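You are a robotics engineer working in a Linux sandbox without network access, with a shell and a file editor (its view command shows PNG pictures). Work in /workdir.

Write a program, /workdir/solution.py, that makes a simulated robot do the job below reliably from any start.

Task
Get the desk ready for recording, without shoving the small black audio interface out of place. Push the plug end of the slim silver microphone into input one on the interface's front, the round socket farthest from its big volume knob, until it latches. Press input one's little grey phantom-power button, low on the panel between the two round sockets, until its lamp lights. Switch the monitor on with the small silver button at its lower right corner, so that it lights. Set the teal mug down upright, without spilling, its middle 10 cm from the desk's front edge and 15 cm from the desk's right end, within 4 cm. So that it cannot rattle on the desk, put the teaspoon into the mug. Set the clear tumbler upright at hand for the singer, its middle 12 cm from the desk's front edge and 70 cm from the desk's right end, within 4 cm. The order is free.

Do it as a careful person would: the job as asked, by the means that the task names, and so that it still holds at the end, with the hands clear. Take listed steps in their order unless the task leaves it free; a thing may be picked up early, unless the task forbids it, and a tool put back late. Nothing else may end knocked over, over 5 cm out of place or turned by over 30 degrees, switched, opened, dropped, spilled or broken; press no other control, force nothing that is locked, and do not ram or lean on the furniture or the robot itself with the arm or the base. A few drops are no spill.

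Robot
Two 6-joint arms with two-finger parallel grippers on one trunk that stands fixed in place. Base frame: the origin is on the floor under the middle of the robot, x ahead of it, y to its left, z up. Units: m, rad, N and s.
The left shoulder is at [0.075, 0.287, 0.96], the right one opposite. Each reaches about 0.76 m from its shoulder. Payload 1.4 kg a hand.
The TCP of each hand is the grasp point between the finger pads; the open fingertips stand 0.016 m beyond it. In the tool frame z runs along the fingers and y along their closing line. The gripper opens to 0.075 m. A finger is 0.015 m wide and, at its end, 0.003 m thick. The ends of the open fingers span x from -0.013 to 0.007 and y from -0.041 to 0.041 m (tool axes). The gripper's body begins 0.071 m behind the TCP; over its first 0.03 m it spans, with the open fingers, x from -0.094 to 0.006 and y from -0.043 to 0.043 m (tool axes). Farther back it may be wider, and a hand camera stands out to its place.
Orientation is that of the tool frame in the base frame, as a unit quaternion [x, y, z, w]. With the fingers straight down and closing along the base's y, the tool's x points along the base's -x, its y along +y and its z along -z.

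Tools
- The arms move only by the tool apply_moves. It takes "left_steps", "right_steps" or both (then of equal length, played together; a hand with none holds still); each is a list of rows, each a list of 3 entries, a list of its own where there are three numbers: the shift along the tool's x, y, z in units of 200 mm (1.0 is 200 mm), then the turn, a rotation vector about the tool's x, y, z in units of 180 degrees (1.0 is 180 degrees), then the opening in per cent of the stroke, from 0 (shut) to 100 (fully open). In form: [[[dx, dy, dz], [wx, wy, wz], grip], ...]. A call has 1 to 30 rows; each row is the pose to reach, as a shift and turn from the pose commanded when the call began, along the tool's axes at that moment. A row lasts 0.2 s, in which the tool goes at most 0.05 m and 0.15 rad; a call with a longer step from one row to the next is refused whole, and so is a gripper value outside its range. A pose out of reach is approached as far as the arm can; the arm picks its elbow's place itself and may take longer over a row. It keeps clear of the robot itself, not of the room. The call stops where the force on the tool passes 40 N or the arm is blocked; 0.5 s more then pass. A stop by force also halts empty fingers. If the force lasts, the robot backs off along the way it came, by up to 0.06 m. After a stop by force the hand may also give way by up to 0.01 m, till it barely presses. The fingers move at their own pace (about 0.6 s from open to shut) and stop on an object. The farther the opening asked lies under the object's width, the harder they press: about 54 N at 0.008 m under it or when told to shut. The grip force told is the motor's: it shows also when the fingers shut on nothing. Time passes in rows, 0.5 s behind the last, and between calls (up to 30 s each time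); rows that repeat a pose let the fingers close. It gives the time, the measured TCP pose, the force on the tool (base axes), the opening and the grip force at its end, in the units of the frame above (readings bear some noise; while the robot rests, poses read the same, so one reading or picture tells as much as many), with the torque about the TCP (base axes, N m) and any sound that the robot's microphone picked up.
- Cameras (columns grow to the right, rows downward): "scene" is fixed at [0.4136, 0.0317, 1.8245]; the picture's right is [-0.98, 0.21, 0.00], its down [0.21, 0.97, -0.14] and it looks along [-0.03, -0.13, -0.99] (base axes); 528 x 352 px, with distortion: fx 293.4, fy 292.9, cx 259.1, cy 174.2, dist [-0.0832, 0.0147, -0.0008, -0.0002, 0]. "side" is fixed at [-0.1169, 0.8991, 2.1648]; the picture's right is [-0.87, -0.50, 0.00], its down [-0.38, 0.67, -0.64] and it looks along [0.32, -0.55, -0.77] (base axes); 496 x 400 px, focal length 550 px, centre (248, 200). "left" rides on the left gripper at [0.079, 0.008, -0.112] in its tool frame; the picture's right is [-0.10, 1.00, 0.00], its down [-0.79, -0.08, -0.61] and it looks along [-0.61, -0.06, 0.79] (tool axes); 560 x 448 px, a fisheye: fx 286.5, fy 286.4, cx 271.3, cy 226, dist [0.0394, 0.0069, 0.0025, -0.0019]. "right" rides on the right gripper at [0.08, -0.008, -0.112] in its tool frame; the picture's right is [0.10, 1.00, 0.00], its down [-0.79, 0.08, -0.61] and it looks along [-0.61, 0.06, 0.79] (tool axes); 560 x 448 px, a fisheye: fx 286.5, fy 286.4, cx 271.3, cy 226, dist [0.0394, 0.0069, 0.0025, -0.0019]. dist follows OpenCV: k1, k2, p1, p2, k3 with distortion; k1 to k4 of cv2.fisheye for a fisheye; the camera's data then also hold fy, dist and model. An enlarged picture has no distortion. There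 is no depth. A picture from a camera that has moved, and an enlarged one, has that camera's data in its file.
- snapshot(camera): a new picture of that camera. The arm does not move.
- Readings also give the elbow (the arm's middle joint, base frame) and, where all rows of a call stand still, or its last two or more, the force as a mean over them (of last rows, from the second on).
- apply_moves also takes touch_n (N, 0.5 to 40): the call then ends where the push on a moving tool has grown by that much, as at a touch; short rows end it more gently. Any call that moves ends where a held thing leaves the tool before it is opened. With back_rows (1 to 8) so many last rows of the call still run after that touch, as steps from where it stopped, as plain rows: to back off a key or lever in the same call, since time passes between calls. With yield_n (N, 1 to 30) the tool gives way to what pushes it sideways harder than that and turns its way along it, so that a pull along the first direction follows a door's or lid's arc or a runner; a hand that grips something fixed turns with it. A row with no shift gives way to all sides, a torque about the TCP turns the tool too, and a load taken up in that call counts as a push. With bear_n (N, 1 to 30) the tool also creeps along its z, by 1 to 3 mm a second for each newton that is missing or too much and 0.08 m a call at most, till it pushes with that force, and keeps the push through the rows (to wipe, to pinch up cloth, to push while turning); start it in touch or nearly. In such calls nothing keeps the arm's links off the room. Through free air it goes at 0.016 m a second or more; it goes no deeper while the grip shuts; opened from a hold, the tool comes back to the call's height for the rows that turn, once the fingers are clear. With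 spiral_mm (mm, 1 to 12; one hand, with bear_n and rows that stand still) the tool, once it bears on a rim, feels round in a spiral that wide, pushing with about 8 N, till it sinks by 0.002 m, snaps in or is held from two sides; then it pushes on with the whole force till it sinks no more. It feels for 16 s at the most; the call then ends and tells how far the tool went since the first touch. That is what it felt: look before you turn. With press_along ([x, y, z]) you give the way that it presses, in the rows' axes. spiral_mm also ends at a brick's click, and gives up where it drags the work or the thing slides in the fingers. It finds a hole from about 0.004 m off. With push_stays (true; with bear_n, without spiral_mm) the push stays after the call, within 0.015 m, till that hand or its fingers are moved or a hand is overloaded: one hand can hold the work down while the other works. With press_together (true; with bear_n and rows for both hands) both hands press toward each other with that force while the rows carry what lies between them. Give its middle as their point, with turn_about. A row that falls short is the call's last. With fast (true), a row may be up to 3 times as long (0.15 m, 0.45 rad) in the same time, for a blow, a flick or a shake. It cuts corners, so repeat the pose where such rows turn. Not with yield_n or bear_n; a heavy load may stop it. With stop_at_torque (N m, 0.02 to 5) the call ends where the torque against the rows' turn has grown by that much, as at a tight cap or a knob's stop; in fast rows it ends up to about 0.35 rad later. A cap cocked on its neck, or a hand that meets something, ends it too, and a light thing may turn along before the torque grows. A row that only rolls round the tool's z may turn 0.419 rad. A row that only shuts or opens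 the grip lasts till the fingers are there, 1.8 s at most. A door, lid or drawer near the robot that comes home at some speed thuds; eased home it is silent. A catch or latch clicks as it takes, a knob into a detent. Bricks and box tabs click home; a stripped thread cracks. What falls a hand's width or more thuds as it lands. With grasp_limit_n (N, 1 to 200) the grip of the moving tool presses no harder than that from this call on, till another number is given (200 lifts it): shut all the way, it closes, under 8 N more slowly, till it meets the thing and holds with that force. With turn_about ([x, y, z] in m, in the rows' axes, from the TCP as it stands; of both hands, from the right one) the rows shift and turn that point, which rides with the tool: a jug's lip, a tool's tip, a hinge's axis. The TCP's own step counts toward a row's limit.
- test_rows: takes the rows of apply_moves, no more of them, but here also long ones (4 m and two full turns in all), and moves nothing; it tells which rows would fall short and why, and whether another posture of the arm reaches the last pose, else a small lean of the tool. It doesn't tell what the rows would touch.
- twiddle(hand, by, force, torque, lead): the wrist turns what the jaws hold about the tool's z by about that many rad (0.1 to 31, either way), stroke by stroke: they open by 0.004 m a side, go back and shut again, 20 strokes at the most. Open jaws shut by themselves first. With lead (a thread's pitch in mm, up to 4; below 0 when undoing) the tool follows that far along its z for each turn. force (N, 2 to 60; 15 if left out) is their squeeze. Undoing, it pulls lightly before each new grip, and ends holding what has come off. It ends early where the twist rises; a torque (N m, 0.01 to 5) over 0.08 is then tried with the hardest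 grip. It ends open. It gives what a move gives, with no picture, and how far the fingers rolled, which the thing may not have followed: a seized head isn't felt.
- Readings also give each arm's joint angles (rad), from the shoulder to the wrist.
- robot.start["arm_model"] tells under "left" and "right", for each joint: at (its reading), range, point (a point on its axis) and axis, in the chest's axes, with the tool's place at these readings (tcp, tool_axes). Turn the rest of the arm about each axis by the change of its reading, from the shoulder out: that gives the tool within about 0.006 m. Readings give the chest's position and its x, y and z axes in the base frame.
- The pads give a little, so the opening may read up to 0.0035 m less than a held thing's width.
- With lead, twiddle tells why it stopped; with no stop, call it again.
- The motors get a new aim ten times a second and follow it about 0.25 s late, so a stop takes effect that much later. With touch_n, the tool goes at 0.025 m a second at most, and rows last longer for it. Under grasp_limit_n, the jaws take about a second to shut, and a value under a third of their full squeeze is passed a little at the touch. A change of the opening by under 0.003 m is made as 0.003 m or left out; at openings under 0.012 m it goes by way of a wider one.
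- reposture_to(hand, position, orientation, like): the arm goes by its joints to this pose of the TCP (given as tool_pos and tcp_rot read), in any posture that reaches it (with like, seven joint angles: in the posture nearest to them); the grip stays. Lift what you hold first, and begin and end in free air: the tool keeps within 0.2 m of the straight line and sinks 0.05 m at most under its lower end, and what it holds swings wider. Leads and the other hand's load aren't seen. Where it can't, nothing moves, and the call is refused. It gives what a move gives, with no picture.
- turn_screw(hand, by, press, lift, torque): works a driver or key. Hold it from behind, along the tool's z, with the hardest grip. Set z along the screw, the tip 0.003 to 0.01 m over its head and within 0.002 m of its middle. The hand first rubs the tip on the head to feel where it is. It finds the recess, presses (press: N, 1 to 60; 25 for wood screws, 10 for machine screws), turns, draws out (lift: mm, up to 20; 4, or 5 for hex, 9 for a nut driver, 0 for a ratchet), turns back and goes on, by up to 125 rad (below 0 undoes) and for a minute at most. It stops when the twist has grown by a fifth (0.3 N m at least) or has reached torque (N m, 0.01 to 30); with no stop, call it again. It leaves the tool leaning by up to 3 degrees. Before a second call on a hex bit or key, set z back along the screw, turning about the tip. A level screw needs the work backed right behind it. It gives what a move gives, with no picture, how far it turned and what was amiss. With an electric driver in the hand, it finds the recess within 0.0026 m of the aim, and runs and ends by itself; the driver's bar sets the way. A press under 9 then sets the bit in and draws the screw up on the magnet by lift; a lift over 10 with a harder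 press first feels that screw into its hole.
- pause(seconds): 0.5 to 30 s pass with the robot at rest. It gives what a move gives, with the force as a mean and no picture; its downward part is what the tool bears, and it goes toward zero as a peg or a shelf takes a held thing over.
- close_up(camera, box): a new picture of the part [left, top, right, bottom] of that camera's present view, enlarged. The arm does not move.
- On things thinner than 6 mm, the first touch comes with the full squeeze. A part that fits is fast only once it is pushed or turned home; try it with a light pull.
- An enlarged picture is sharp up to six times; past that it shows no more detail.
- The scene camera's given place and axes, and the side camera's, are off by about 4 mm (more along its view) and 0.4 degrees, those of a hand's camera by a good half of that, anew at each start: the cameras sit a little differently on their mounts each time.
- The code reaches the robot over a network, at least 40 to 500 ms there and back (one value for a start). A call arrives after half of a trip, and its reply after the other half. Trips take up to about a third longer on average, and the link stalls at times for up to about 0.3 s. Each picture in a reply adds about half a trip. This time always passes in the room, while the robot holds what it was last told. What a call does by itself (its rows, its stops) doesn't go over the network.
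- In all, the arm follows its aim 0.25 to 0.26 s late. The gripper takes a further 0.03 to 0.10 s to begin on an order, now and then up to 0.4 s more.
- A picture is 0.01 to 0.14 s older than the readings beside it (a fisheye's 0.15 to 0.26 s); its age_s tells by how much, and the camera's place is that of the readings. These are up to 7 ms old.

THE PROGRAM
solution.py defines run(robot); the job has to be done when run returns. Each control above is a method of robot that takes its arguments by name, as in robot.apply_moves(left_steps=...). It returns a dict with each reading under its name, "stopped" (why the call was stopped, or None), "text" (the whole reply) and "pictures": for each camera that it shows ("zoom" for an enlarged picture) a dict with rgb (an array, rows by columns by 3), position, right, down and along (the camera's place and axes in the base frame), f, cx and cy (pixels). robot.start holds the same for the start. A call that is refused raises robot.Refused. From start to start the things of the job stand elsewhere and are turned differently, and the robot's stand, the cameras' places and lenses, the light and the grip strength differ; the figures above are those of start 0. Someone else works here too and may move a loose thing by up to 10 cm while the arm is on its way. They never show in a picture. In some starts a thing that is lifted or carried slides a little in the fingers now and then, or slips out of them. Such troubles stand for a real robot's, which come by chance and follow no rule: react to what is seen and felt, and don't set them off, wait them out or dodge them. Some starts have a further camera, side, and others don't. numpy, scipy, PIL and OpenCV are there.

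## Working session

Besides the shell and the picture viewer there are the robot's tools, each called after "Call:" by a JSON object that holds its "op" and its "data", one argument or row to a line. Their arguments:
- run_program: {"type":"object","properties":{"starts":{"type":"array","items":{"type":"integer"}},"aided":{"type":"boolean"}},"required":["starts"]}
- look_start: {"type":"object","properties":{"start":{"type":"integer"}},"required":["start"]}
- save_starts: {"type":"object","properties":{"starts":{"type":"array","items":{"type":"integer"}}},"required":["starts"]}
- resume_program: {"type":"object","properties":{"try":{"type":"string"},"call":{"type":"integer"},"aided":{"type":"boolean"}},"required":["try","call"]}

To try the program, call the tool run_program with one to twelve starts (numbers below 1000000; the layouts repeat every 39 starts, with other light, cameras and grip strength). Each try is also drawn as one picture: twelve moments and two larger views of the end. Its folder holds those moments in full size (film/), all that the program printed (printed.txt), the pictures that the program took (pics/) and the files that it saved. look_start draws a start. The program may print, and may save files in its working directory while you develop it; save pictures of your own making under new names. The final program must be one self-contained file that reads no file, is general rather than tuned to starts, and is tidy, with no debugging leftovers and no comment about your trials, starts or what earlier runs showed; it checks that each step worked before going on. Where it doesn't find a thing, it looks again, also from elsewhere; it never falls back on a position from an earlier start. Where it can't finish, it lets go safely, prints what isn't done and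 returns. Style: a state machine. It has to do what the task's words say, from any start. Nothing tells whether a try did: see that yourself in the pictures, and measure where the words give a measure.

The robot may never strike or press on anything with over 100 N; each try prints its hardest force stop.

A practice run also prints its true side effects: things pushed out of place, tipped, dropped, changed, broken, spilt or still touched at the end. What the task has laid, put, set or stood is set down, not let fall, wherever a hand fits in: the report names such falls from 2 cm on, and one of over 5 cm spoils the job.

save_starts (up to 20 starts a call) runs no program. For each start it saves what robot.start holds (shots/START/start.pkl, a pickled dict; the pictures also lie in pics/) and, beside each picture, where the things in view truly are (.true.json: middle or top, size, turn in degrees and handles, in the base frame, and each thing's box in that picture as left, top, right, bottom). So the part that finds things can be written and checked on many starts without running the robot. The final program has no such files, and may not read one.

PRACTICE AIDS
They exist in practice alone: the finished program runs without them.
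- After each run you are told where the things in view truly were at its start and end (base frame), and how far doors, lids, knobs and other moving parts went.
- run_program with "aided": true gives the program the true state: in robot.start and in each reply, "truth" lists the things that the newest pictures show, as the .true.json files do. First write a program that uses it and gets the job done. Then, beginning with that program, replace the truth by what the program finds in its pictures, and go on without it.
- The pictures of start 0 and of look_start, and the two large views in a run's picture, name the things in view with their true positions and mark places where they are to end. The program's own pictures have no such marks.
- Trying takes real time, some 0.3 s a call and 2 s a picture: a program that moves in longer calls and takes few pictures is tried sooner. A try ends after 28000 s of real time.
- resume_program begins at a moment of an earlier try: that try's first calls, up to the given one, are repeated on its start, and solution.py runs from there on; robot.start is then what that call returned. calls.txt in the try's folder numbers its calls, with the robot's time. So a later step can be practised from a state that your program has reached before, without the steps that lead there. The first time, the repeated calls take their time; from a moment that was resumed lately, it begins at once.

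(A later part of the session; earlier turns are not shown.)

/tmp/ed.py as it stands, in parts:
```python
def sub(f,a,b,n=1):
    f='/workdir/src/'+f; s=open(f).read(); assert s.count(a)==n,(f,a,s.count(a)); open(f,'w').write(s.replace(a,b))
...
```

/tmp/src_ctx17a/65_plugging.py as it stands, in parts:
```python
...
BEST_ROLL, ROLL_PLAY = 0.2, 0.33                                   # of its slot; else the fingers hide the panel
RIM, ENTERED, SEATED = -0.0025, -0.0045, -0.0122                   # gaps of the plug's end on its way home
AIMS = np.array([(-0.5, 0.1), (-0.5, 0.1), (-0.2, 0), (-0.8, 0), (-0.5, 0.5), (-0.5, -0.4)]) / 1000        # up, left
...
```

```bash
cd /workdir && cat src/80_job.py && wc -l src/*.py
```

```text
# ---------------------------------------------------------------- the job

MOST_TRIES = 8                                    # at any one part of the job
MOST_SETBACKS = 30
MISHAPS = (Setback, ArithmeticError, LookupError, ValueError, cv2.error)        # an unusable picture can raise any


class Job:
    """The state machine. Each state is a method that gives the next state; a Setback leads to recover."""

    def __init__(self, robot):
        self.rig, self.desk = Rig(robot), Desk()
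        self.tries = Counter()
        self.missing = []
        self.phantom_on = self.monitor_on = False

    def run(self):
        state, setbacks = self.prepare, 0
        while state is not None:
            note("==", state.__name__)
            try:
                state = state()
            except MISHAPS as setback:
                if isinstance(setback, NoWay) and self.rig.leeway < MOST_LEEWAY:
                    self.rig.leeway += LEEWAY_STEP
                    continue
                if isinstance(setback, OutOfSight):
                    self.desk.places.pop(setback.thing, None)
                print(f"{state.__name__}: {setback}")
                note("SETBACK", setback)
                setbacks += 1
                state = self.recover if setbacks < MOST_SETBACKS else self.finish

    def parts(self):
        """The parts of the job that are not done: the state that does each, and what is wanting."""
        desk = self.desk
        return [(state, wanting) for state, done, wanting in (
            (self.put_spoon_in_mug, desk.spoon_in_mug(), "the teaspoon is not in the mug"),
            (self.set_mug, desk.at_goal(MUG), "the mug is not in its place"),
            (self.switch_phantom_on, self.phantom_on, "phantom power is not switched on"),
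            (self.plug_in, desk.plugged(), "the microphone is not plugged in"),
            (self.set_tumbler, desk.at_goal(TUMBLER), "the tumbler is not in its place"),
            (self.switch_monitor_on, self.monitor_on, "the monitor is not switched on")) if not done]

    def clear_away(self):
        """Take both hands off the desk. Where one is in the other's way, it gets a second turn."""
        for arm in self.rig.arms.values():
            with suppress(Setback):
                if arm.pressing:
                    arm.relax()
                    arm.glide(arm.aim.shifted(0.04 * EZ), speed=0.06)
        with suppress(Setback):
            self.rig.left.park()
        for arm in (self.rig.right, self.rig.left):
            arm.park()

    def survey_by_hand(self, things):
        if things and self.tries[self.search] < MOST_TRIES:
            self.tries[self.search] += 1
            self.clear_away()
            survey(self.desk, things, hand_views(self.rig))

    def make_room(self, possible, why):
        found = plan_making_room(self.rig, self.desk, possible)
        if found is None:
            raise NoWay(why)
        self.clear_away()
        move_vessel(self.rig, self.desk, *found)

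    def microphone_ready(self):
        return slot_is_up(self.desk) and ready_to_plug(self.desk, self.rig.left, self.desk.place(MIC))

    # The states that look and decide.

    def prepare(self):
        for arm in self.rig.arms.values():
            arm.settle_at(arm.pose)
        for arm in self.rig.arms.values():
            arm.park()
            calibrate(self.rig, arm)
        return self.look

    def look(self):
        """With the hands out of the way, find the interface and everything that is still loose."""
        desk = self.desk
        self.clear_away()
        realign(self.rig, desk)
        things = [INTERFACE, MUG, TUMBLER] + [SPOON] * (not desk.spoon_in_mug()) + [MIC] * (not desk.plugged())
        self.missing = survey(desk, things, fixed_views(self.rig))
        if desk.spoon_in_mug():
            if MUG in self.missing or flat_distance(desk.place(SPOON).p, desk.place(MUG).p) > 0.04:
                self.missing.append(SPOON)
        return self.search if self.missing else self.choose

    def look_past_hand(self):
        """Find the microphone anew while the right hand stays on the interface's lid."""
        self.rig.left.park()
        realign(self.rig, self.desk)
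        return self.look if survey(self.desk, [MIC, TUMBLER], fixed_views(self.rig)) else self.choose

    def search(self):
        """Look with the hands' cameras for what the fixed ones do not show."""
        rig, desk = self.rig, self.desk
        self.survey_by_hand([thing for thing in self.missing if thing is not SPOON])
        if SPOON in self.missing and not (MUG in desk.places and look_into_mug(rig, desk)):
            self.survey_by_hand([SPOON])
        self.clear_away()
        if desk.corner is None:
            raise Setback("the desk's edges are not in sight")
        return self.choose

    def choose(self):
        for state, _ in self.parts():
            if self.tries[state] < MOST_TRIES:
                if self.rig.right.pressing and state not in (self.switch_phantom_on, self.plug_in):
                    return self.look
                self.tries[state] += 1
                return state
        return self.finish

    def recover(self):
        for arm in self.rig.arms.values():
            if arm.holds:
                let_go(arm)
        self.tries[self.recover] += self.rig.right.pressing
        steadied = self.rig.right.pressing and not self.desk.plugged() and self.tries[self.recover] % 4
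        return self.look_past_hand if steadied else self.look

    # The states that do the parts of the job.

    def put_spoon_in_mug(self):
        rig, desk = self.rig, self.desk
        plan = plan_dipping(rig, desk)
        if plan:
            dip_spoon(rig, desk, plan)
            return self.check_spoon
        plan = not dipping_grip(desk, rig.right, desk.place(SPOON)) and plan_turning(rig, desk)
        if plan:
            turn_spoon(rig, desk, plan)
        else:
            self.make_room(lambda then: plan_dipping(rig, then) or plan_turning(rig, then),
                           "the hands cannot get at the teaspoon")
        return self.look

    def check_spoon(self):
        if not look_into_mug(self.rig, self.desk):
            raise Setback("the teaspoon is not seen in the mug")
        return self.look

    def set_vessel(self, vessel):
        rig, desk = self.rig, self.desk
        plan = plan_move(rig, desk, vessel, desk.goal(vessel))
        if plan:
            move_vessel(rig, desk, vessel, plan)
        else:
            self.make_room(lambda then: plan_move(rig, then, vessel, desk.goal(vessel)),
                           f"there is no way to take {vessel.name} to its place")

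    def set_mug(self):
        self.set_vessel(MUG)
        return self.check_spoon if self.desk.spoon_in_mug() else self.look

    def set_tumbler(self):
        self.set_vessel(TUMBLER)
        return self.look

    def fetch_microphone(self):
        """Bring the microphone to where the left hand can take it straight to the socket."""
        rig, desk = self.rig, self.desk
        plan = plan_shifting(rig, desk)
        if plan is None:
            self.make_room(lambda then: plan_shifting(rig, then) or (
                slot_is_up(desk) and ready_to_plug(then, rig.left, then.place(MIC))),
                           "the hands cannot get at the microphone")
            return self.look
        if plan[0] is rig.right:
            self.clear_away()
        shift_microphone(rig, desk, plan)
        return self.look_past_hand if rig.right.pressing else self.look

    def switch_phantom_on(self):
        """Press the button while the microphone is not yet in the hand's way. Each click switches it over."""
        rig, desk = self.rig, self.desk
        if self.tries[self.switch_phantom_on] < 4 and not desk.plugged() and not self.microphone_ready():
            return self.fetch_microphone
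        plan = plan_phantom(desk, rig.left)
        if plan is None:
            self.make_room(lambda then: plan_phantom(then, rig.left), "the hand cannot get at the phantom-power button")
            return self.look
        if not rig.right.pressing:
            steady_interface(rig, desk)
        rig.heard = ""
        try:
            press_phantom(rig, desk, plan)
        finally:
            self.phantom_on = rig.heard.count("click") % 2 == 1
        return self.choose

    def plug_in(self):
        if not self.microphone_ready():
            return self.fetch_microphone
        if not self.rig.right.pressing:
            steady_interface(self.rig, self.desk)
        plug_microphone(self.rig, self.desk)
        return self.look

    def switch_monitor_on(self):
        self.monitor_on = switch_monitor_on(self.rig, self.desk)
        return self.look

    def finish(self):
        for arm in self.rig.arms.values():
            with suppress(*MISHAPS):
                if arm.holds:
                    let_go(arm)
        with suppress(*MISHAPS):
            self.clear_away()
        wanting = [text for _, text in self.parts()]
        print("Not done: " + "; ".join(wanting) + "." if wanting else "The desk is ready for recording.")
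        return None
   154 src/10_geometry.py
   396 src/20_arm.py
   190 src/30_faces.py
    37 src/32_fingers.py
    80 src/34_outlines.py
   343 src/36_things.py
    72 src/40_desk.py
   151 src/45_survey.py
   164 src/50_carrying.py
   159 src/55_spoon.py
   148 src/60_buttons.py
   257 src/65_plugging.py
   222 src/80_job.py
     4 src/90_run.py
  2377 total
```

```bash
cd /workdir && python3 - <<'E'
exec(open('/tmp/ed.py').read())
sub('src/65_plugging.py','RIM, ENTERED, SEATED = -0.0025, -0.0045, -0.0122','RIM, ENTERED, SEATED = -0.0025, -0.0036, -0.0122')
sub('src/80_job.py','MOST_TRIES = 8                                    #','MOST_TRIES = 12                                   #')
E
python3 tools/final.py && python3 -m py_compile solution.py && wc -l solution.py && grep -n "note(\|truth\|open(" solution.py | head; diff solution.py /tmp/solution_ctx17a.py; cp -r src /tmp/src_ctx18a; cp solution.py /tmp/solution_ctx18a.py
```

```text
2343 lines; longest 120
2349 solution.py
Traceback (most recent call last):
  File "<stdin>", line 2, in <module>
  File "<string>", line 2, in sub
FileNotFoundError: [Errno 2] No such file or directory: '/workdir/src/src/65_plugging.py'
```

```bash
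cd /workdir && cat /tmp/ed.py; python3 - <<'E'
exec(open('/tmp/ed.py').read())
sub('65_plugging.py','RIM, ENTERED, SEATED = -0.0025, -0.0045, -0.0122','RIM, ENTERED, SEATED = -0.0025, -0.0036, -0.0122')
sub('80_job.py','MOST_TRIES = 8                                    #','MOST_TRIES = 12                                   #')
E
python3 tools/final.py && python3 -m py_compile solution.py && wc -l solution.py && grep -n "note(\|truth\|open(" solution.py | head; diff solution.py /tmp/solution_ctx17a.py; rm -rf /tmp/src_ctx18a; cp -r src /tmp/src_ctx18a; cp solution.py /tmp/solution_ctx18a.py
```

```text
def sub(f,a,b,n=1):
    f='/workdir/src/'+f; s=open(f).read(); assert s.count(a)==n,(f,a,s.count(a)); open(f,'w').write(s.replace(a,b))
def between(f,a,b,new):
    f='/workdir/src/'+f; s=open(f).read(); i=s.index(a); j=s.index(b,i) if b else len(s); open(f,'w').write(s[:i]+new+s[j:])
2343 lines; longest 120
2349 solution.py
1886c1886
< RIM, ENTERED, SEATED = -0.0025, -0.0036, -0.0122                   # gaps of the plug's end on its way home
---
> RIM, ENTERED, SEATED = -0.0025, -0.0045, -0.0122                   # gaps of the plug's end on its way home
2130c2130
< MOST_TRIES = 12                                   # at any one part of the job
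---
> MOST_TRIES = 8                                    # at any one part of the job
```

Call:
{"op": "run_program", "data": {
  "starts": [501,504,508,511,515,518,522,525,529,532,536,539]
}}

```text
start 501: the program ran to its end; ended at 497 s after 284 calls; force stops 0; side effects: none; picture: runs/079_start501/film.png
truly, at the start (base frame, m): audio interface middle [0.555, -0.007, 0.761], turned -84.0 degrees; mug middle [0.428, -0.191, 0.775], turned -117.0 degrees; desk front top [0.385, 0.3, 0.728], turned -90.0 degrees; teaspoon middle [0.414, 0.007, 0.735], turned 82.0 degrees; tumbler middle [0.441, 0.456, 0.774], turned -131.0 degrees; condenser microphone middle [0.332, 0.25, 0.738], turned -90.0 degrees; input one gain knob middle [0.48, 0.053, 0.78], turned to 0.0 degrees (shut 0.0, open 270.0); input two gain knob middle [0.484, 0.01, 0.781], turned to 0.0 degrees (shut 0.0, open 270.0); memory card middle [0.546, 0.232, 0.729], turned -78.0 degrees; monitor mix knob middle [0.487, -0.009, 0.78], turned to 135.0 degrees (shut 0.0, open 270.0); enter key middle [0.584, 0.29, 0.736], slid to -0.0 (shut 0.0, open 0.002); keypad point key middle [0.584, 0.308, 0.736], slid to -0.0 (shut 0.0, open 0.002); keypad zero key middle [0.583, 0.334, 0.736], slid to -0.0 (shut 0.0, open 0.002); keypad equals key middle [0.603, 0.291, 0.738], slid to -0.0 (shut 0.0, open 0.002); keypad three key middle [0.603, 0.308, 0.738], slid to -0.0 (shut 0.0, open 0.002); right key middle [0.583, 0.366, 0.736], slid to -0.0 (shut 0.0, open 0.002)
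truly, at the end (base frame, m): audio interface middle [0.552, -0.004, 0.763], turned -86.0 degrees; mug middle [0.345, -0.231, 0.775], turned -118.0 degrees; desk front top [0.385, 0.3, 0.728], turned -90.0 degrees; teaspoon middle [0.372, -0.208, 0.798], turned -156.0 degrees; tumbler middle [0.368, 0.327, 0.774], turned -129.0 degrees
truly, parts that move: input one gain knob turns from 0 (shut) to 270 (open) degrees: 0 at the start, 0 to 0 on the way, 0 at the end; input two gain knob turns from 0 (shut) to 270 (open) degrees: 0 at the start, 0 to 0 on the way, 0 at the end; monitor mix knob turns from 0 (shut) to 270 (open) degrees: 135 at the start, 135 to 135 on the way, 135 at the end; enter key slides from 0 (shut) to 2 (open) mm: -0 at the start, -0 to -0 on the way, -0 at the end; keypad point key slides from 0 (shut) to 2 (open) mm: -0 at the start, -0 to -0 on the way, -0 at the end; keypad zero key slides from 0 (shut) to 2 (open) mm: -0 at the start, -0 to -0 on the way, -0 at the end; keypad equals key slides from 0 (shut) to 2 (open) mm: -0 at the start, -0 to -0 on the way, -0 at the end; keypad three key slides from 0 (shut) to 2 (open) mm: -0 at the start, -0 to -0 on the way, -0 at the end
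put_spoon_in_mug: the teaspoon is not in sight
The desk is ready for recording.

start 504: the program ran to its end; ended at 823 s after 448 calls; force stops 2, the hardest at 40 N; side effects: none; picture: runs/079_start504/film.png
truly, at the start (base frame, m): audio interface middle [0.559, -0.061, 0.761], turned -79.0 degrees; mug middle [0.463, -0.336, 0.775], turned 85.0 degrees; desk front top [0.385, 0.25, 0.728], turned -90.0 degrees; teaspoon middle [0.4, -0.167, 0.735], turned 102.0 degrees; tumbler middle [0.538, 0.131, 0.774], turned -130.0 degrees; condenser microphone middle [0.332, 0.2, 0.738], turned -90.0 degrees; headphone volume knob middle [0.51, -0.167, 0.783], turned to 0.0 degrees (shut 0.0, open 270.0); main volume knob middle [0.503, -0.139, 0.776], turned to 45.0 degrees (shut 0.0, open 270.0); monitor mix knob middle [0.491, -0.069, 0.779], turned to 135.0 degrees (shut 0.0, open 270.0); input two gain knob middle [0.487, -0.051, 0.78], turned to 0.0 degrees (shut 0.0, open 270.0); headphone plug middle [0.515, -0.167, 0.755], turned -79.0 degrees; memory card middle [0.546, 0.182, 0.729], turned -78.0 degrees; enter key middle [0.584, 0.24, 0.736], slid to -0.0 (shut 0.0, open 0.002); keypad point key middle [0.584, 0.258, 0.736], slid to -0.0 (shut 0.0, open 0.002); keypad zero key middle [0.583, 0.284, 0.736], slid to -0.0 (shut 0.0, open 0.002); keypad equals key middle [0.603, 0.241, 0.738], slid to -0.0 (shut 0.0, open 0.002)
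truly, at the end (base frame, m): audio interface middle [0.554, -0.06, 0.763], turned -80.0 degrees; mug middle [0.352, -0.263, 0.775], turned 86.0 degrees; desk front top [0.385, 0.25, 0.728], turned -90.0 degrees; teaspoon middle [0.367, -0.283, 0.796], turned 167.0 degrees; tumbler middle [0.371, 0.27, 0.774], turned -134.0 degrees
truly, parts that move: headphone volume knob turns from 0 (shut) to 270 (open) degrees: 0 at the start, 0 to 0 on the way, 0 at the end; main volume knob turns from 0 (shut) to 270 (open) degrees: 45 at the start, 45 to 45 on the way, 45 at the end; monitor mix knob turns from 0 (shut) to 270 (open) degrees: 135 at the start, 135 to 135 on the way, 135 at the end; input two gain knob turns from 0 (shut) to 270 (open) degrees: 0 at the start, 0 to 0 on the way, 0 at the end; enter key slides from 0 (shut) to 2 (open) mm: -0 at the start, -0 to -0 on the way, -0 at the end; keypad point key slides from 0 (shut) to 2 (open) mm: -0 at the start, -0 to -0 on the way, -0 at the end; keypad zero key slides from 0 (shut) to 2 (open) mm: -0 at the start, -0 to -0 on the way, -0 at the end; keypad equals key slides from 0 (shut) to 2 (open) mm: -0 at the start, -0 to -0 on the way, -0 at the end
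put_spoon_in_mug: the right arm stopped early: stopped in row 2 (right hand): the force on the tool passed its limit at 40 N (the readings are from after the stop); the commanded pose is now the measured one
put_spoon_in_mug: the right arm stopped early: stopped in row 2 (right hand): the force on the tool passed its limit at 40 N (the readings are from after the stop); the commanded pose is now the measured one
put_spoon_in_mug: the teaspoon is not in sight
The desk is ready for recording.

start 508: the program ran to its end; ended at 406 s after 237 calls; force stops 0; side effects: none; picture: runs/079_start508/film.png
truly, at the start (base frame, m): audio interface middle [0.559, -0.111, 0.761], turned -79.0 degrees; mug middle [0.496, -0.325, 0.775], turned 83.0 degrees; desk front top [0.385, 0.2, 0.728], turned -90.0 degrees; teaspoon middle [0.347, -0.085, 0.735], turned -48.0 degrees; tumbler middle [0.448, 0.308, 0.774], turned -109.0 degrees; condenser microphone middle [0.332, 0.15, 0.738], turned -90.0 degrees; monitor mix knob middle [0.491, -0.119, 0.779], turned to 135.0 degrees (shut 0.0, open 270.0); input two gain knob middle [0.487, -0.101, 0.78], turned to 0.0 degrees (shut 0.0, open 270.0); main volume knob middle [0.502, -0.189, 0.776], turned to 45.0 degrees (shut 0.0, open 270.0); headphone volume knob middle [0.51, -0.217, 0.783], turned to 0.0 degrees (shut 0.0, open 270.0); headphone plug middle [0.515, -0.217, 0.755], turned -79.0 degrees; memory card middle [0.546, 0.132, 0.729], turned -78.0 degrees; enter key middle [0.584, 0.19, 0.736], slid to -0.0 (shut 0.0, open 0.002); keypad point key middle [0.584, 0.208, 0.736], slid to -0.0 (shut 0.0, open 0.002); keypad zero key middle [0.583, 0.234, 0.736], slid to -0.0 (shut 0.0,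 open 0.002); keypad equals key middle [0.603, 0.191, 0.738], slid to -0.0 (shut 0.0, open 0.002)
truly, at the end (base frame, m): audio interface middle [0.554, -0.11, 0.763], turned -80.0 degrees; mug middle [0.353, -0.311, 0.775], turned 83.0 degrees; desk front top [0.385, 0.2, 0.728], turned -90.0 degrees; teaspoon middle [0.367, -0.332, 0.796], turned 174.0 degrees; tumbler middle [0.369, 0.237, 0.774], turned -114.0 degrees; wireless mouse middle [0.39, 0.62, 0.752], turned -90.0 degrees
truly, parts that move: monitor mix knob turns from 0 (shut) to 270 (open) degrees: 135 at the start, 135 to 135 on the way, 135 at the end; input two gain knob turns from 0 (shut) to 270 (open) degrees: 0 at the start, 0 to 0 on the way, 0 at the end; main volume knob turns from 0 (shut) to 270 (open) degrees: 45 at the start, 45 to 45 on the way, 45 at the end; headphone volume knob turns from 0 (shut) to 270 (open) degrees: 0 at the start, 0 to 0 on the way, 0 at the end; enter key slides from 0 (shut) to 2 (open) mm: -0 at the start, -0 to -0 on the way, -0 at the end; keypad point key slides from 0 (shut) to 2 (open) mm: -0 at the start, -0 to -0 on the way, -0 at the end; keypad zero key slides from 0 (shut) to 2 (open) mm: -0 at the start, -0 to -0 on the way, -0 at the end; keypad equals key slides from 0 (shut) to 2 (open) mm: -0 at the start, -0 to -0 on the way, -0 at the end
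The desk is ready for recording.

start 511: the program ran to its end; ended at 480 s after 278 calls; force stops 0; side effects: none; picture: runs/079_start511/film.png
truly, at the start (base frame, m): audio interface middle [0.555, -0.057, 0.761], turned -84.0 degrees; mug middle [0.429, -0.234, 0.775], turned -149.0 degrees; desk front top [0.385, 0.25, 0.728], turned -90.0 degrees; teaspoon middle [0.315, -0.277, 0.735], turned 86.0 degrees; tumbler middle [0.484, 0.251, 0.774], turned -27.0 degrees; condenser microphone middle [0.332, 0.2, 0.738], turned -90.0 degrees; headphone volume knob middle [0.497, -0.158, 0.783], turned to 0.0 degrees (shut 0.0, open 270.0); main volume knob middle [0.492, -0.129, 0.776], turned to 45.0 degrees (shut 0.0, open 270.0); monitor mix knob middle [0.487, -0.059, 0.78], turned to 135.0 degrees (shut 0.0, open 270.0); input two gain knob middle [0.484, -0.04, 0.781], turned to 0.0 degrees (shut 0.0, open 270.0); headphone plug middle [0.502, -0.158, 0.755], turned -84.0 degrees; memory card middle [0.546, 0.182, 0.729], turned -78.0 degrees; enter key middle [0.584, 0.24, 0.736], slid to -0.0 (shut 0.0, open 0.002); keypad point key middle [0.584, 0.258, 0.736], slid to -0.0 (shut 0.0, open 0.002); keypad zero key middle [0.583, 0.284, 0.736], slid to -0.0 (shut 0.0, open 0.002); keypad equals key middle [0.603, 0.241, 0.738], slid to -0.0 (shut 0.0, open 0.002)
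truly, at the end (base frame, m): audio interface middle [0.55, -0.054, 0.763], turned -85.0 degrees; mug middle [0.336, -0.272, 0.775], turned -154.0 degrees; desk front top [0.385, 0.25, 0.728], turned -90.0 degrees; teaspoon middle [0.362, -0.268, 0.793], turned -178.0 degrees; tumbler middle [0.371, 0.276, 0.774], turned -32.0 degrees; wireless mouse middle [0.39, 0.67, 0.752], turned -90.0 degrees
truly, parts that move: headphone volume knob turns from 0 (shut) to 270 (open) degrees: 0 at the start, 0 to 0 on the way, 0 at the end; main volume knob turns from 0 (shut) to 270 (open) degrees: 45 at the start, 45 to 45 on the way, 45 at the end; monitor mix knob turns from 0 (shut) to 270 (open) degrees: 135 at the start, 135 to 135 on the way, 135 at the end; input two gain knob turns from 0 (shut) to 270 (open) degrees: 0 at the start, 0 to 0 on the way, 0 at the end; enter key slides from 0 (shut) to 2 (open) mm: -0 at the start, -0 to -0 on the way, -0 at the end; keypad point key slides from 0 (shut) to 2 (open) mm: -0 at the start, -0 to -0 on the way, -0 at the end; keypad zero key slides from 0 (shut) to 2 (open) mm: -0 at the start, -0 to -0 on the way, -0 at the end; keypad equals key slides from 0 (shut) to 2 (open) mm: -0 at the start, -0 to -0 on the way, -0 at the end
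put_spoon_in_mug: the right arm stopped early: stopped in row 7 (right hand): the held thing left the tool; the commanded pose is now the measured one
put_spoon_in_mug: the teaspoon is not in the hand
set_tumbler: the tumbler is not in sight
The desk is ready for recording.

start 515: the program ran to its end; ended at 393 s after 215 calls; force stops 0; side effects: none; picture: runs/079_start515/film.png
truly, at the start (base frame, m): audio interface middle [0.555, -0.107, 0.761], turned -84.0 degrees; mug middle [0.441, -0.293, 0.775], turned -76.0 degrees; desk front top [0.385, 0.2, 0.728], turned -90.0 degrees; teaspoon middle [0.318, -0.211, 0.735], turned -98.0 degrees; tumbler middle [0.416, 0.321, 0.774], turned 134.0 degrees; condenser microphone middle [0.332, 0.15, 0.738], turned -90.0 degrees; monitor mix knob middle [0.487, -0.109, 0.78], turned to 135.0 degrees (shut 0.0, open 270.0); input two gain knob middle [0.484, -0.09, 0.781], turned to 0.0 degrees (shut 0.0, open 270.0); input one gain knob middle [0.48, -0.047, 0.78], turned to 0.0 degrees (shut 0.0, open 270.0); main volume knob middle [0.492, -0.179, 0.776], turned to 45.0 degrees (shut 0.0, open 270.0); headphone volume knob middle [0.497, -0.208, 0.783], turned to 0.0 degrees (shut 0.0, open 270.0); headphone plug middle [0.502, -0.208, 0.755], turned -84.0 degrees; memory card middle [0.546, 0.132, 0.729], turned -78.0 degrees; right speaker power switch middle [0.72, -0.183, 1.109], turned to -11.0 degrees (shut -11.0, open 11.0); enter key middle [0.584, 0.19, 0.736], slid to -0.0 (shut 0.0, open 0.002); keypad point key middle [0.584, 0.208, 0.736], slid to -0.0 (shut 0.0, open 0.002)
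truly, at the end (base frame, m): audio interface middle [0.55, -0.104, 0.763], turned -85.0 degrees; mug middle [0.352, -0.324, 0.775], turned -77.0 degrees; desk front top [0.385, 0.2, 0.728], turned -90.0 degrees; teaspoon middle [0.363, -0.308, 0.795], turned -173.0 degrees; tumbler middle [0.385, 0.241, 0.774], turned 136.0 degrees
truly, parts that move: monitor mix knob turns from 0 (shut) to 270 (open) degrees: 135 at the start, 135 to 135 on the way, 135 at the end; input two gain knob turns from 0 (shut) to 270 (open) degrees: 0 at the start, 0 to 0 on the way, 0 at the end; input one gain knob turns from 0 (shut) to 270 (open) degrees: 0 at the start, 0 to 0 on the way, 0 at the end; main volume knob turns from 0 (shut) to 270 (open) degrees: 45 at the start, 45 to 45 on the way, 45 at the end; headphone volume knob turns from 0 (shut) to 270 (open) degrees: 0 at the start, 0 to 0 on the way, 0 at the end; right speaker power switch turns from -11 (shut) to 11 (open) degrees: -11 at the start, -11 to -11 on the way, -11 at the end; enter key slides from 0 (shut) to 2 (open) mm: -0 at the start, -0 to -0 on the way, -0 at the end; keypad point key slides from 0 (shut) to 2 (open) mm: -0 at the start, -0 to -0 on the way, -0 at the end
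set_tumbler: the tumbler has slipped in the hand
The desk is ready for recording.

start 518: the program ran to its end; ended at 394 s after 258 calls; force stops 0; side effects: none; picture: runs/079_start518/film.png
truly, at the start (base frame, m): audio interface middle [0.655, -0.057, 0.761], turned -84.0 degrees; mug middle [0.424, -0.318, 0.775], turned 165.0 degrees; desk front top [0.485, 0.25, 0.728], turned -90.0 degrees; teaspoon middle [0.413, -0.222, 0.735], turned 11.0 degrees; tumbler middle [0.526, 0.374, 0.774], turned 73.0 degrees; condenser microphone middle [0.432, 0.2, 0.738], turned -90.0 degrees; headphone volume knob middle [0.597, -0.158, 0.783], turned to 0.0 degrees (shut 0.0, open 270.0); main volume knob middle [0.592, -0.129, 0.776], turned to 45.0 degrees (shut 0.0, open 270.0); monitor mix knob middle [0.587, -0.059, 0.78], turned to 135.0 degrees (shut 0.0, open 270.0); headphone plug middle [0.602, -0.158, 0.755], turned -84.0 degrees
truly, at the end (base frame, m): audio interface middle [0.652, -0.057, 0.763], turned -84.0 degrees; mug middle [0.444, -0.271, 0.775], turned 163.0 degrees; desk front top [0.485, 0.25, 0.728], turned -90.0 degrees; teaspoon middle [0.47, -0.274, 0.793], turned 173.0 degrees; tumbler middle [0.471, 0.277, 0.774], turned 73.0 degrees
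truly, parts that move: headphone volume knob turns from 0 (shut) to 270 (open) degrees: 0 at the start, 0 to 0 on the way, 0 at the end; main volume knob turns from 0 (shut) to 270 (open) degrees: 45 at the start, 45 to 45 on the way, 45 at the end; monitor mix knob turns from 0 (shut) to 270 (open) degrees: 135 at the start, 135 to 135 on the way, 135 at the end; right speaker power switch turns from -11 (shut) to 11 (open) degrees: -11 at the start, -11 to -11 on the way, -11 at the end; metronome weight slides from 0 (shut) to 70 (open) mm: 35 at the start, 35 to 35 on the way, 35 at the end; metronome pendulum turns from 0 (shut) to 32 (open) degrees: 0 at the start, 0 to 0 on the way, 0 at the end; enter key slides from 0 (shut) to 2 (open) mm: -0 at the start, -0 to -0 on the way, -0 at the end; metronome stop slide slides from 0 (shut) to 20 (open) mm: 0 at the start, 0 to 0 on the way, 0 at the end
The desk is ready for recording.

start 522: the program ran to its end; ended at 612 s after 307 calls; force stops 0; side effects: none; picture: runs/079_start522/film.png
truly, at the start (base frame, m): audio interface middle [0.605, -0.057, 0.761], turned -84.0 degrees; mug middle [0.466, -0.368, 0.775], turned -32.0 degrees; desk front top [0.435, 0.25, 0.728], turned -90.0 degrees; teaspoon middle [0.392, -0.192, 0.735], turned -68.0 degrees; tumbler middle [0.501, 0.324, 0.774], turned -171.0 degrees; condenser microphone middle [0.382, 0.2, 0.738], turned -90.0 degrees; input one gain knob middle [0.53, 0.003, 0.78], turned to 0.0 degrees (shut 0.0, open 270.0); monitor mix knob middle [0.537, -0.059, 0.78], turned to 135.0 degrees (shut 0.0, open 270.0); input two gain knob middle [0.534, -0.04, 0.781], turned to 0.0 degrees (shut 0.0, open 270.0); main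 volume knob middle [0.542, -0.129, 0.776], turned to 45.0 degrees (shut 0.0, open 270.0); headphone volume knob middle [0.547, -0.158, 0.783], turned to 0.0 degrees (shut 0.0, open 270.0); headphone plug middle [0.552, -0.158, 0.755], turned -84.0 degrees; memory card middle [0.596, 0.182, 0.729], turned -78.0 degrees
truly, at the end (base frame, m): audio interface middle [0.599, -0.055, 0.763], turned -85.0 degrees; mug middle [0.466, -0.368, 0.775], turned -32.0 degrees; desk front top [0.435, 0.25, 0.728], turned -90.0 degrees; teaspoon middle [0.318, -0.334, 0.73], turned 38.0 degrees; tumbler middle [0.421, 0.281, 0.774], turned -169.0 degrees
truly, parts that move: input one gain knob turns from 0 (shut) to 270 (open) degrees: 0 at the start, 0 to 0 on the way, 0 at the end; monitor mix knob turns from 0 (shut) to 270 (open) degrees: 135 at the start, 135 to 135 on the way, 135 at the end; input two gain knob turns from 0 (shut) to 270 (open) degrees: 0 at the start, 0 to 0 on the way, 0 at the end; main volume knob turns from 0 (shut) to 270 (open) degrees: 45 at the start, 45 to 45 on the way, 45 at the end; headphone volume knob turns from 0 (shut) to 270 (open) degrees: 0 at the start, 0 to 0 on the way, 0 at the end; monitor power button slides from 0 (shut) to 2 (open) mm: -0 at the start, -0 to 1.4 on the way, -0 at the end; right speaker power switch turns from -11 (shut) to 11 (open) degrees: -11 at the start, -11 to -11 on the way, -11 at the end; enter key slides from 0 (shut) to 2 (open) mm: -0 at the start, -0 to -0 on the way, -0 at the end
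put_spoon_in_mug: the teaspoon is not in sight
put_spoon_in_mug: the right arm stopped early: stopped in row 21 (right hand): the held thing left the tool; the commanded pose is now the measured one
put_spoon_in_mug: the hands cannot get at the teaspoon
put_spoon_in_mug: the hands cannot get at the teaspoon
put_spoon_in_mug: the hands cannot get at the teaspoon
put_spoon_in_mug: the hands cannot get at the teaspoon
put_spoon_in_mug: the hands cannot get at the teaspoon
put_spoon_in_mug: the hands cannot get at the teaspoon
put_spoon_in_mug: the hands cannot get at the teaspoon
put_spoon_in_mug: the hands cannot get at the teaspoon
put_spoon_in_mug: the hands cannot get at the teaspoon
put_spoon_in_mug: the hands cannot get at the teaspoon
set_mug: there is no way to take the mug to its place
set_mug: there is no way to take the mug to its place
set_mug: there is no way to take the mug to its place
set_mug: there is no way to take the mug to its place
set_mug: there is no way to take the mug to its place
set_mug: there is no way to take the mug to its place
set_mug: there is no way to take the mug to its place
set_mug: there is no way to take the mug to its place
set_mug: there is no way to take the mug to its place
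set_mug: there is no way to take the mug to its place
set_mug: there is no way to take the mug to its place
set_mug: there is no way to take the mug to its place
Not done: the teaspoon is not in the mug; the mug is not in its place.

start 525: the program ran to its end; ended at 464 s after 293 calls; force stops 0; side effects: none; picture: runs/079_start525/film.png
truly, at the start (base frame, m): audio interface middle [0.605, -0.007, 0.761], turned -84.0 degrees; mug middle [0.433, -0.293, 0.775], turned -92.0 degrees; desk front top [0.435, 0.3, 0.728], turned -90.0 degrees; teaspoon middle [0.377, -0.151, 0.735], turned 154.0 degrees; tumbler middle [0.524, 0.33, 0.774], turned -156.0 degrees; condenser microphone middle [0.382, 0.25, 0.738], turned -90.0 degrees; main volume knob middle [0.542, -0.079, 0.776], turned to 45.0 degrees (shut 0.0, open 270.0); headphone plug middle [0.552, -0.108, 0.755], turned -84.0 degrees; memory card middle [0.596, 0.232, 0.729], turned -78.0 degrees
truly, at the end (base frame, m): audio interface middle [0.601, -0.007, 0.763], turned -84.0 degrees; mug middle [0.39, -0.227, 0.775], turned -95.0 degrees; desk front top [0.435, 0.3, 0.728], turned -90.0 degrees; teaspoon middle [0.407, -0.206, 0.795], turned -179.0 degrees; tumbler middle [0.425, 0.331, 0.774], turned -160.0 degrees
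truly, parts that move: main volume knob turns from 0 (shut) to 270 (open) degrees: 45 at the start, 45 to 45 on the way, 45 at the end; right speaker power switch turns from -11 (shut) to 11 (open) degrees: -11 at the start, -11 to -11 on the way, -11 at the end; metronome weight slides from 0 (shut) to 70 (open) mm: 35 at the start, 35 to 35 on the way, 35 at the end; metronome pendulum turns from 0 (shut) to 32 (open) degrees: 0 at the start, 0 to 0 on the way, 0 at the end; metronome stop slide slides from 0 (shut) to 20 (open) mm: 0 at the start, 0 to 0 on the way, 0 at the end; input one phantom power button slides from 0 (shut) to 2 (open) mm: -0 at the start, -0 to 1.5 on the way, -0 at the end; headphone volume knob turns from 0 (shut) to 270 (open) degrees: 0 at the start, 0 to 0 on the way, 0 at the end; monitor mix knob turns from 0 (shut) to 270 (open) degrees: 135 at the start, 135 to 135 on the way, 135 at the end
The desk is ready for recording.

start 529: the program ran to its end; ended at 427 s after 233 calls; force stops 0; side effects: none; picture: runs/079_start529/film.png
truly, at the start (base frame, m): audio interface middle [0.605, -0.007, 0.761], turned -84.0 degrees; mug middle [0.499, -0.276, 0.775], turned 90.0 degrees; desk front top [0.435, 0.3, 0.728], turned -90.0 degrees; teaspoon middle [0.372, -0.058, 0.735], turned -91.0 degrees; tumbler middle [0.47, 0.391, 0.774], turned 17.0 degrees; condenser microphone middle [0.382, 0.25, 0.738], turned -90.0 degrees; input one gain knob middle [0.53, 0.053, 0.78], turned to 0.0 degrees (shut 0.0, open 270.0); input two gain knob middle [0.534, 0.01, 0.781], turned to 0.0 degrees (shut 0.0, open 270.0); headphone volume knob middle [0.547, -0.108, 0.783], turned to 0.0 degrees (shut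 0.0, open 270.0); monitor mix knob middle [0.537, -0.008, 0.78], turned to 135.0 degrees (shut 0.0, open 270.0); main volume knob middle [0.542, -0.079, 0.776], turned to 45.0 degrees (shut 0.0, open 270.0); headphone plug middle [0.552, -0.108, 0.755], turned -84.0 degrees; memory card middle [0.596, 0.232, 0.729], turned -78.0 degrees
truly, at the end (base frame, m): audio interface middle [0.601, -0.006, 0.763], turned -86.0 degrees; mug middle [0.391, -0.215, 0.775], turned 94.0 degrees; desk front top [0.435, 0.3, 0.728], turned -90.0 degrees; teaspoon middle [0.407, -0.234, 0.795], turned 173.0 degrees; tumbler middle [0.423, 0.327, 0.774], turned 18.0 degrees
truly, parts that move: input one gain knob turns from 0 (shut) to 270 (open) degrees: 0 at the start, 0 to 0 on the way, 0 at the end; input two gain knob turns from 0 (shut) to 270 (open) degrees: 0 at the start, 0 to 0 on the way, 0 at the end; headphone volume knob turns from 0 (shut) to 270 (open) degrees: 0 at the start, 0 to 0 on the way, 0 at the end; monitor mix knob turns from 0 (shut) to 270 (open) degrees: 135 at the start, 135 to 135 on the way, 135 at the end; main volume knob turns from 0 (shut) to 270 (open) degrees: 45 at the start, 45 to 45 on the way, 45 at the end; right speaker power switch turns from -11 (shut) to 11 (open) degrees: -11 at the start, -11 to -11 on the way, -11 at the end; metronome weight slides from 0 (shut) to 70 (open) mm: 35 at the start, 35 to 35 on the way, 35 at the end; metronome pendulum turns from 0 (shut) to 32 (open) degrees: 0 at the start, 0 to 0 on the way, 0 at the end
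The desk is ready for recording.

start 532: the program ran to its end; ended at 441 s after 275 calls; force stops 0; side effects: none; picture: runs/079_start532/film.png
truly, at the start (base frame, m): audio interface middle [0.605, -0.107, 0.761], turned -84.0 degrees; mug middle [0.43, -0.272, 0.775], turned -178.0 degrees; desk front top [0.435, 0.2, 0.728], turned -90.0 degrees; teaspoon middle [0.405, -0.131, 0.735], turned -106.0 degrees; tumbler middle [0.537, 0.103, 0.774], turned 65.0 degrees; condenser microphone middle [0.382, 0.15, 0.738], turned -90.0 degrees; monitor mix knob middle [0.537, -0.109, 0.78], turned to 135.0 degrees (shut 0.0, open 270.0); input two gain knob middle [0.534, -0.09, 0.781], turned to 0.0 degrees (shut 0.0, open 270.0); input one gain knob middle [0.53, -0.047, 0.78], turned to 0.0 degrees (shut 0.0, open 270.0); main volume knob middle [0.542, -0.179, 0.776], turned to 45.0 degrees (shut 0.0, open 270.0); headphone volume knob middle [0.547, -0.208, 0.783], turned to 0.0 degrees (shut 0.0, open 270.0); headphone plug middle [0.552, -0.208, 0.755], turned -84.0 degrees; memory card middle [0.596, 0.132, 0.729], turned -78.0 degrees; enter key middle [0.634, 0.19, 0.736], slid to -0.0 (shut 0.0, open 0.002); keypad point key middle [0.634, 0.208, 0.736], slid to -0.0 (shut 0.0, open 0.002); keypad zero key middle [0.633, 0.234, 0.736], slid to -0.0 (shut 0.0, open 0.002)
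truly, at the end (base frame, m): audio interface middle [0.601, -0.105, 0.763], turned -85.0 degrees; mug middle [0.393, -0.317, 0.775], turned -168.0 degrees; desk front top [0.435, 0.2, 0.728], turned -90.0 degrees; teaspoon middle [0.419, -0.307, 0.793], turned -174.0 degrees; tumbler middle [0.419, 0.231, 0.774], turned 65.0 degrees
truly, parts that move: monitor mix knob turns from 0 (shut) to 270 (open) degrees: 135 at the start, 135 to 135 on the way, 135 at the end; input two gain knob turns from 0 (shut) to 270 (open) degrees: 0 at the start, 0 to 0 on the way, 0 at the end; input one gain knob turns from 0 (shut) to 270 (open) degrees: 0 at the start, 0 to 0 on the way, 0 at the end; main volume knob turns from 0 (shut) to 270 (open) degrees: 45 at the start, 45 to 45 on the way, 45 at the end; headphone volume knob turns from 0 (shut) to 270 (open) degrees: 0 at the start, 0 to 0 on the way, 0 at the end; enter key slides from 0 (shut) to 2 (open) mm: -0 at the start, -0 to -0 on the way, -0 at the end; keypad point key slides from 0 (shut) to 2 (open) mm: -0 at the start, -0 to -0 on the way, -0 at the end; keypad zero key slides from 0 (shut) to 2 (open) mm: -0 at the start, -0 to -0 on the way, -0 at the end
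set_mug: the right arm stopped early: stopped in row 7 (right hand): the held thing left the tool; the commanded pose is now the measured one
The desk is ready for recording.

start 536: the program ran to its end; ended at 462 s after 257 calls; force stops 0; side effects: none; picture: runs/079_start536/film.png
truly, at the start (base frame, m): audio interface middle [0.559, -0.111, 0.761], turned -79.0 degrees; mug middle [0.466, -0.353, 0.775], turned -44.0 degrees; desk front top [0.385, 0.2, 0.728], turned -90.0 degrees; teaspoon middle [0.336, -0.322, 0.735], turned 111.0 degrees; tumbler middle [0.466, 0.274, 0.774], turned -20.0 degrees; condenser microphone middle [0.332, 0.15, 0.738], turned -90.0 degrees; monitor mix knob middle [0.491, -0.119, 0.779], turned to 135.0 degrees (shut 0.0, open 270.0); input two gain knob middle [0.487, -0.101, 0.78], turned to 0.0 degrees (shut 0.0, open 270.0); main volume knob middle [0.502, -0.189, 0.776], turned to 45.0 degrees (shut 0.0, open 270.0); headphone volume knob middle [0.51, -0.217, 0.783], turned to 0.0 degrees (shut 0.0, open 270.0); input one gain knob middle [0.478, -0.058, 0.779], turned to 0.0 degrees (shut 0.0, open 270.0); headphone plug middle [0.515, -0.217, 0.755], turned -79.0 degrees; memory card middle [0.546, 0.132, 0.729], turned -78.0 degrees; enter key middle [0.584, 0.19, 0.736], slid to -0.0 (shut 0.0, open 0.002); keypad point key middle [0.584, 0.208, 0.736], slid to -0.0 (shut 0.0, open 0.002)
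truly, at the end (base frame, m): audio interface middle [0.555, -0.113, 0.751], turned -80.0 degrees; mug middle [0.354, -0.326, 0.775], turned -45.0 degrees; desk front top [0.385, 0.2, 0.728], turned -90.0 degrees; teaspoon middle [0.358, -0.317, 0.796], turned 169.0 degrees; tumbler middle [0.371, 0.228, 0.774], turned -18.0 degrees
truly, parts that move: monitor mix knob turns from 0 (shut) to 270 (open) degrees: 135 at the start, 135 to 135 on the way, 135 at the end; input two gain knob turns from 0 (shut) to 270 (open) degrees: 0 at the start, 0 to 0 on the way, 0 at the end; main volume knob turns from 0 (shut) to 270 (open) degrees: 45 at the start, 45 to 45 on the way, 45 at the end; headphone volume knob turns from 0 (shut) to 270 (open) degrees: 0 at the start, 0 to 0 on the way, 0 at the end; input one gain knob turns from 0 (shut) to 270 (open) degrees: 0 at the start, 0 to 0 on the way, 0 at the end; enter key slides from 0 (shut) to 2 (open) mm: -0 at the start, -0 to -0 on the way, -0 at the end; keypad point key slides from 0 (shut) to 2 (open) mm: -0 at the start, -0 to -0 on the way, -0 at the end; right speaker power switch turns from -11 (shut) to 11 (open) degrees: -11 at the start, -11 to -11 on the way, -11 at the end
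plug_in: the plug has not latched
The desk is ready for recording.

start 539: the program ran to its end; ended at 527 s after 361 calls; force stops 0; side effects: none; picture: runs/079_start539/film.png
truly, at the start (base frame, m): audio interface middle [0.505, -0.057, 0.761], turned -84.0 degrees; mug middle [0.389, -0.31, 0.775], turned -79.0 degrees; desk front top [0.335, 0.25, 0.728], turned -90.0 degrees; teaspoon middle [0.319, -0.005, 0.735], turned 62.0 degrees; tumbler middle [0.385, 0.347, 0.774], turned -154.0 degrees; condenser microphone middle [0.282, 0.2, 0.738], turned -90.0 degrees; input one gain knob middle [0.43, 0.003, 0.78], turned to 0.0 degrees (shut 0.0, open 270.0); input two gain knob middle [0.434, -0.04, 0.781], turned to 0.0 degrees (shut 0.0, open 270.0); monitor mix knob middle [0.437, -0.059, 0.78], turned to 135.0 degrees (shut 0.0, open 270.0); memory card middle [0.496, 0.182, 0.729], turned -78.0 degrees; enter key middle [0.534, 0.24, 0.736], slid to -0.0 (shut 0.0, open 0.002); keypad point key middle [0.534, 0.258, 0.736], slid to -0.0 (shut 0.0, open 0.002); keypad equals key middle [0.553, 0.241, 0.738], slid to -0.0 (shut 0.0, open 0.002); keypad zero key middle [0.533, 0.284, 0.736], slid to -0.0 (shut 0.0, open 0.002); keypad three key middle [0.553, 0.258, 0.738], slid to -0.0 (shut 0.0, open 0.002); keypad two key middle [0.552, 0.276, 0.738], slid to -0.0 (shut 0.0, open 0.002)
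truly, at the end (base frame, m): audio interface middle [0.5, -0.054, 0.763], turned -85.0 degrees; mug middle [0.304, -0.277, 0.775], turned -80.0 degrees; desk front top [0.335, 0.25, 0.728], turned -90.0 degrees; teaspoon middle [0.317, -0.26, 0.796], turned -177.0 degrees; tumbler middle [0.322, 0.281, 0.774], turned -156.0 degrees; wireless mouse middle [0.34, 0.67, 0.752], turned -90.0 degrees; mouse pad middle [0.34, 0.67, 0.729], turned -90.0 degrees; right mouse button middle [0.369, 0.654, 0.762], slid to -0.0 (shut 0.0, open 0.001); scroll wheel middle [0.37, 0.67, 0.76], turned to 0.0 degrees (shut 0.0, open 360.0); left mouse button middle [0.369, 0.686, 0.762], slid to -0.0 (shut 0.0, open 0.001)
truly, parts that move: input one gain knob turns from 0 (shut) to 270 (open) degrees: 0 at the start, 0 to 0 on the way, 0 at the end; input two gain knob turns from 0 (shut) to 270 (open) degrees: 0 at the start, 0 to 0 on the way, 0 at the end; monitor mix knob turns from 0 (shut) to 270 (open) degrees: 135 at the start, 135 to 135 on the way, 135 at the end; enter key slides from 0 (shut) to 2 (open) mm: -0 at the start, -0 to -0 on the way, -0 at the end; keypad point key slides from 0 (shut) to 2 (open) mm: -0 at the start, -0 to -0 on the way, -0 at the end; keypad equals key slides from 0 (shut) to 2 (open) mm: -0 at the start, -0 to -0 on the way, -0 at the end; keypad zero key slides from 0 (shut) to 2 (open) mm: -0 at the start, -0 to -0 on the way, -0 at the end; keypad three key slides from 0 (shut) to 2 (open) mm: -0 at the start, -0 to -0 on the way, -0 at the end
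put_spoon_in_mug: the teaspoon is not in sight
The desk is ready for recording.
```

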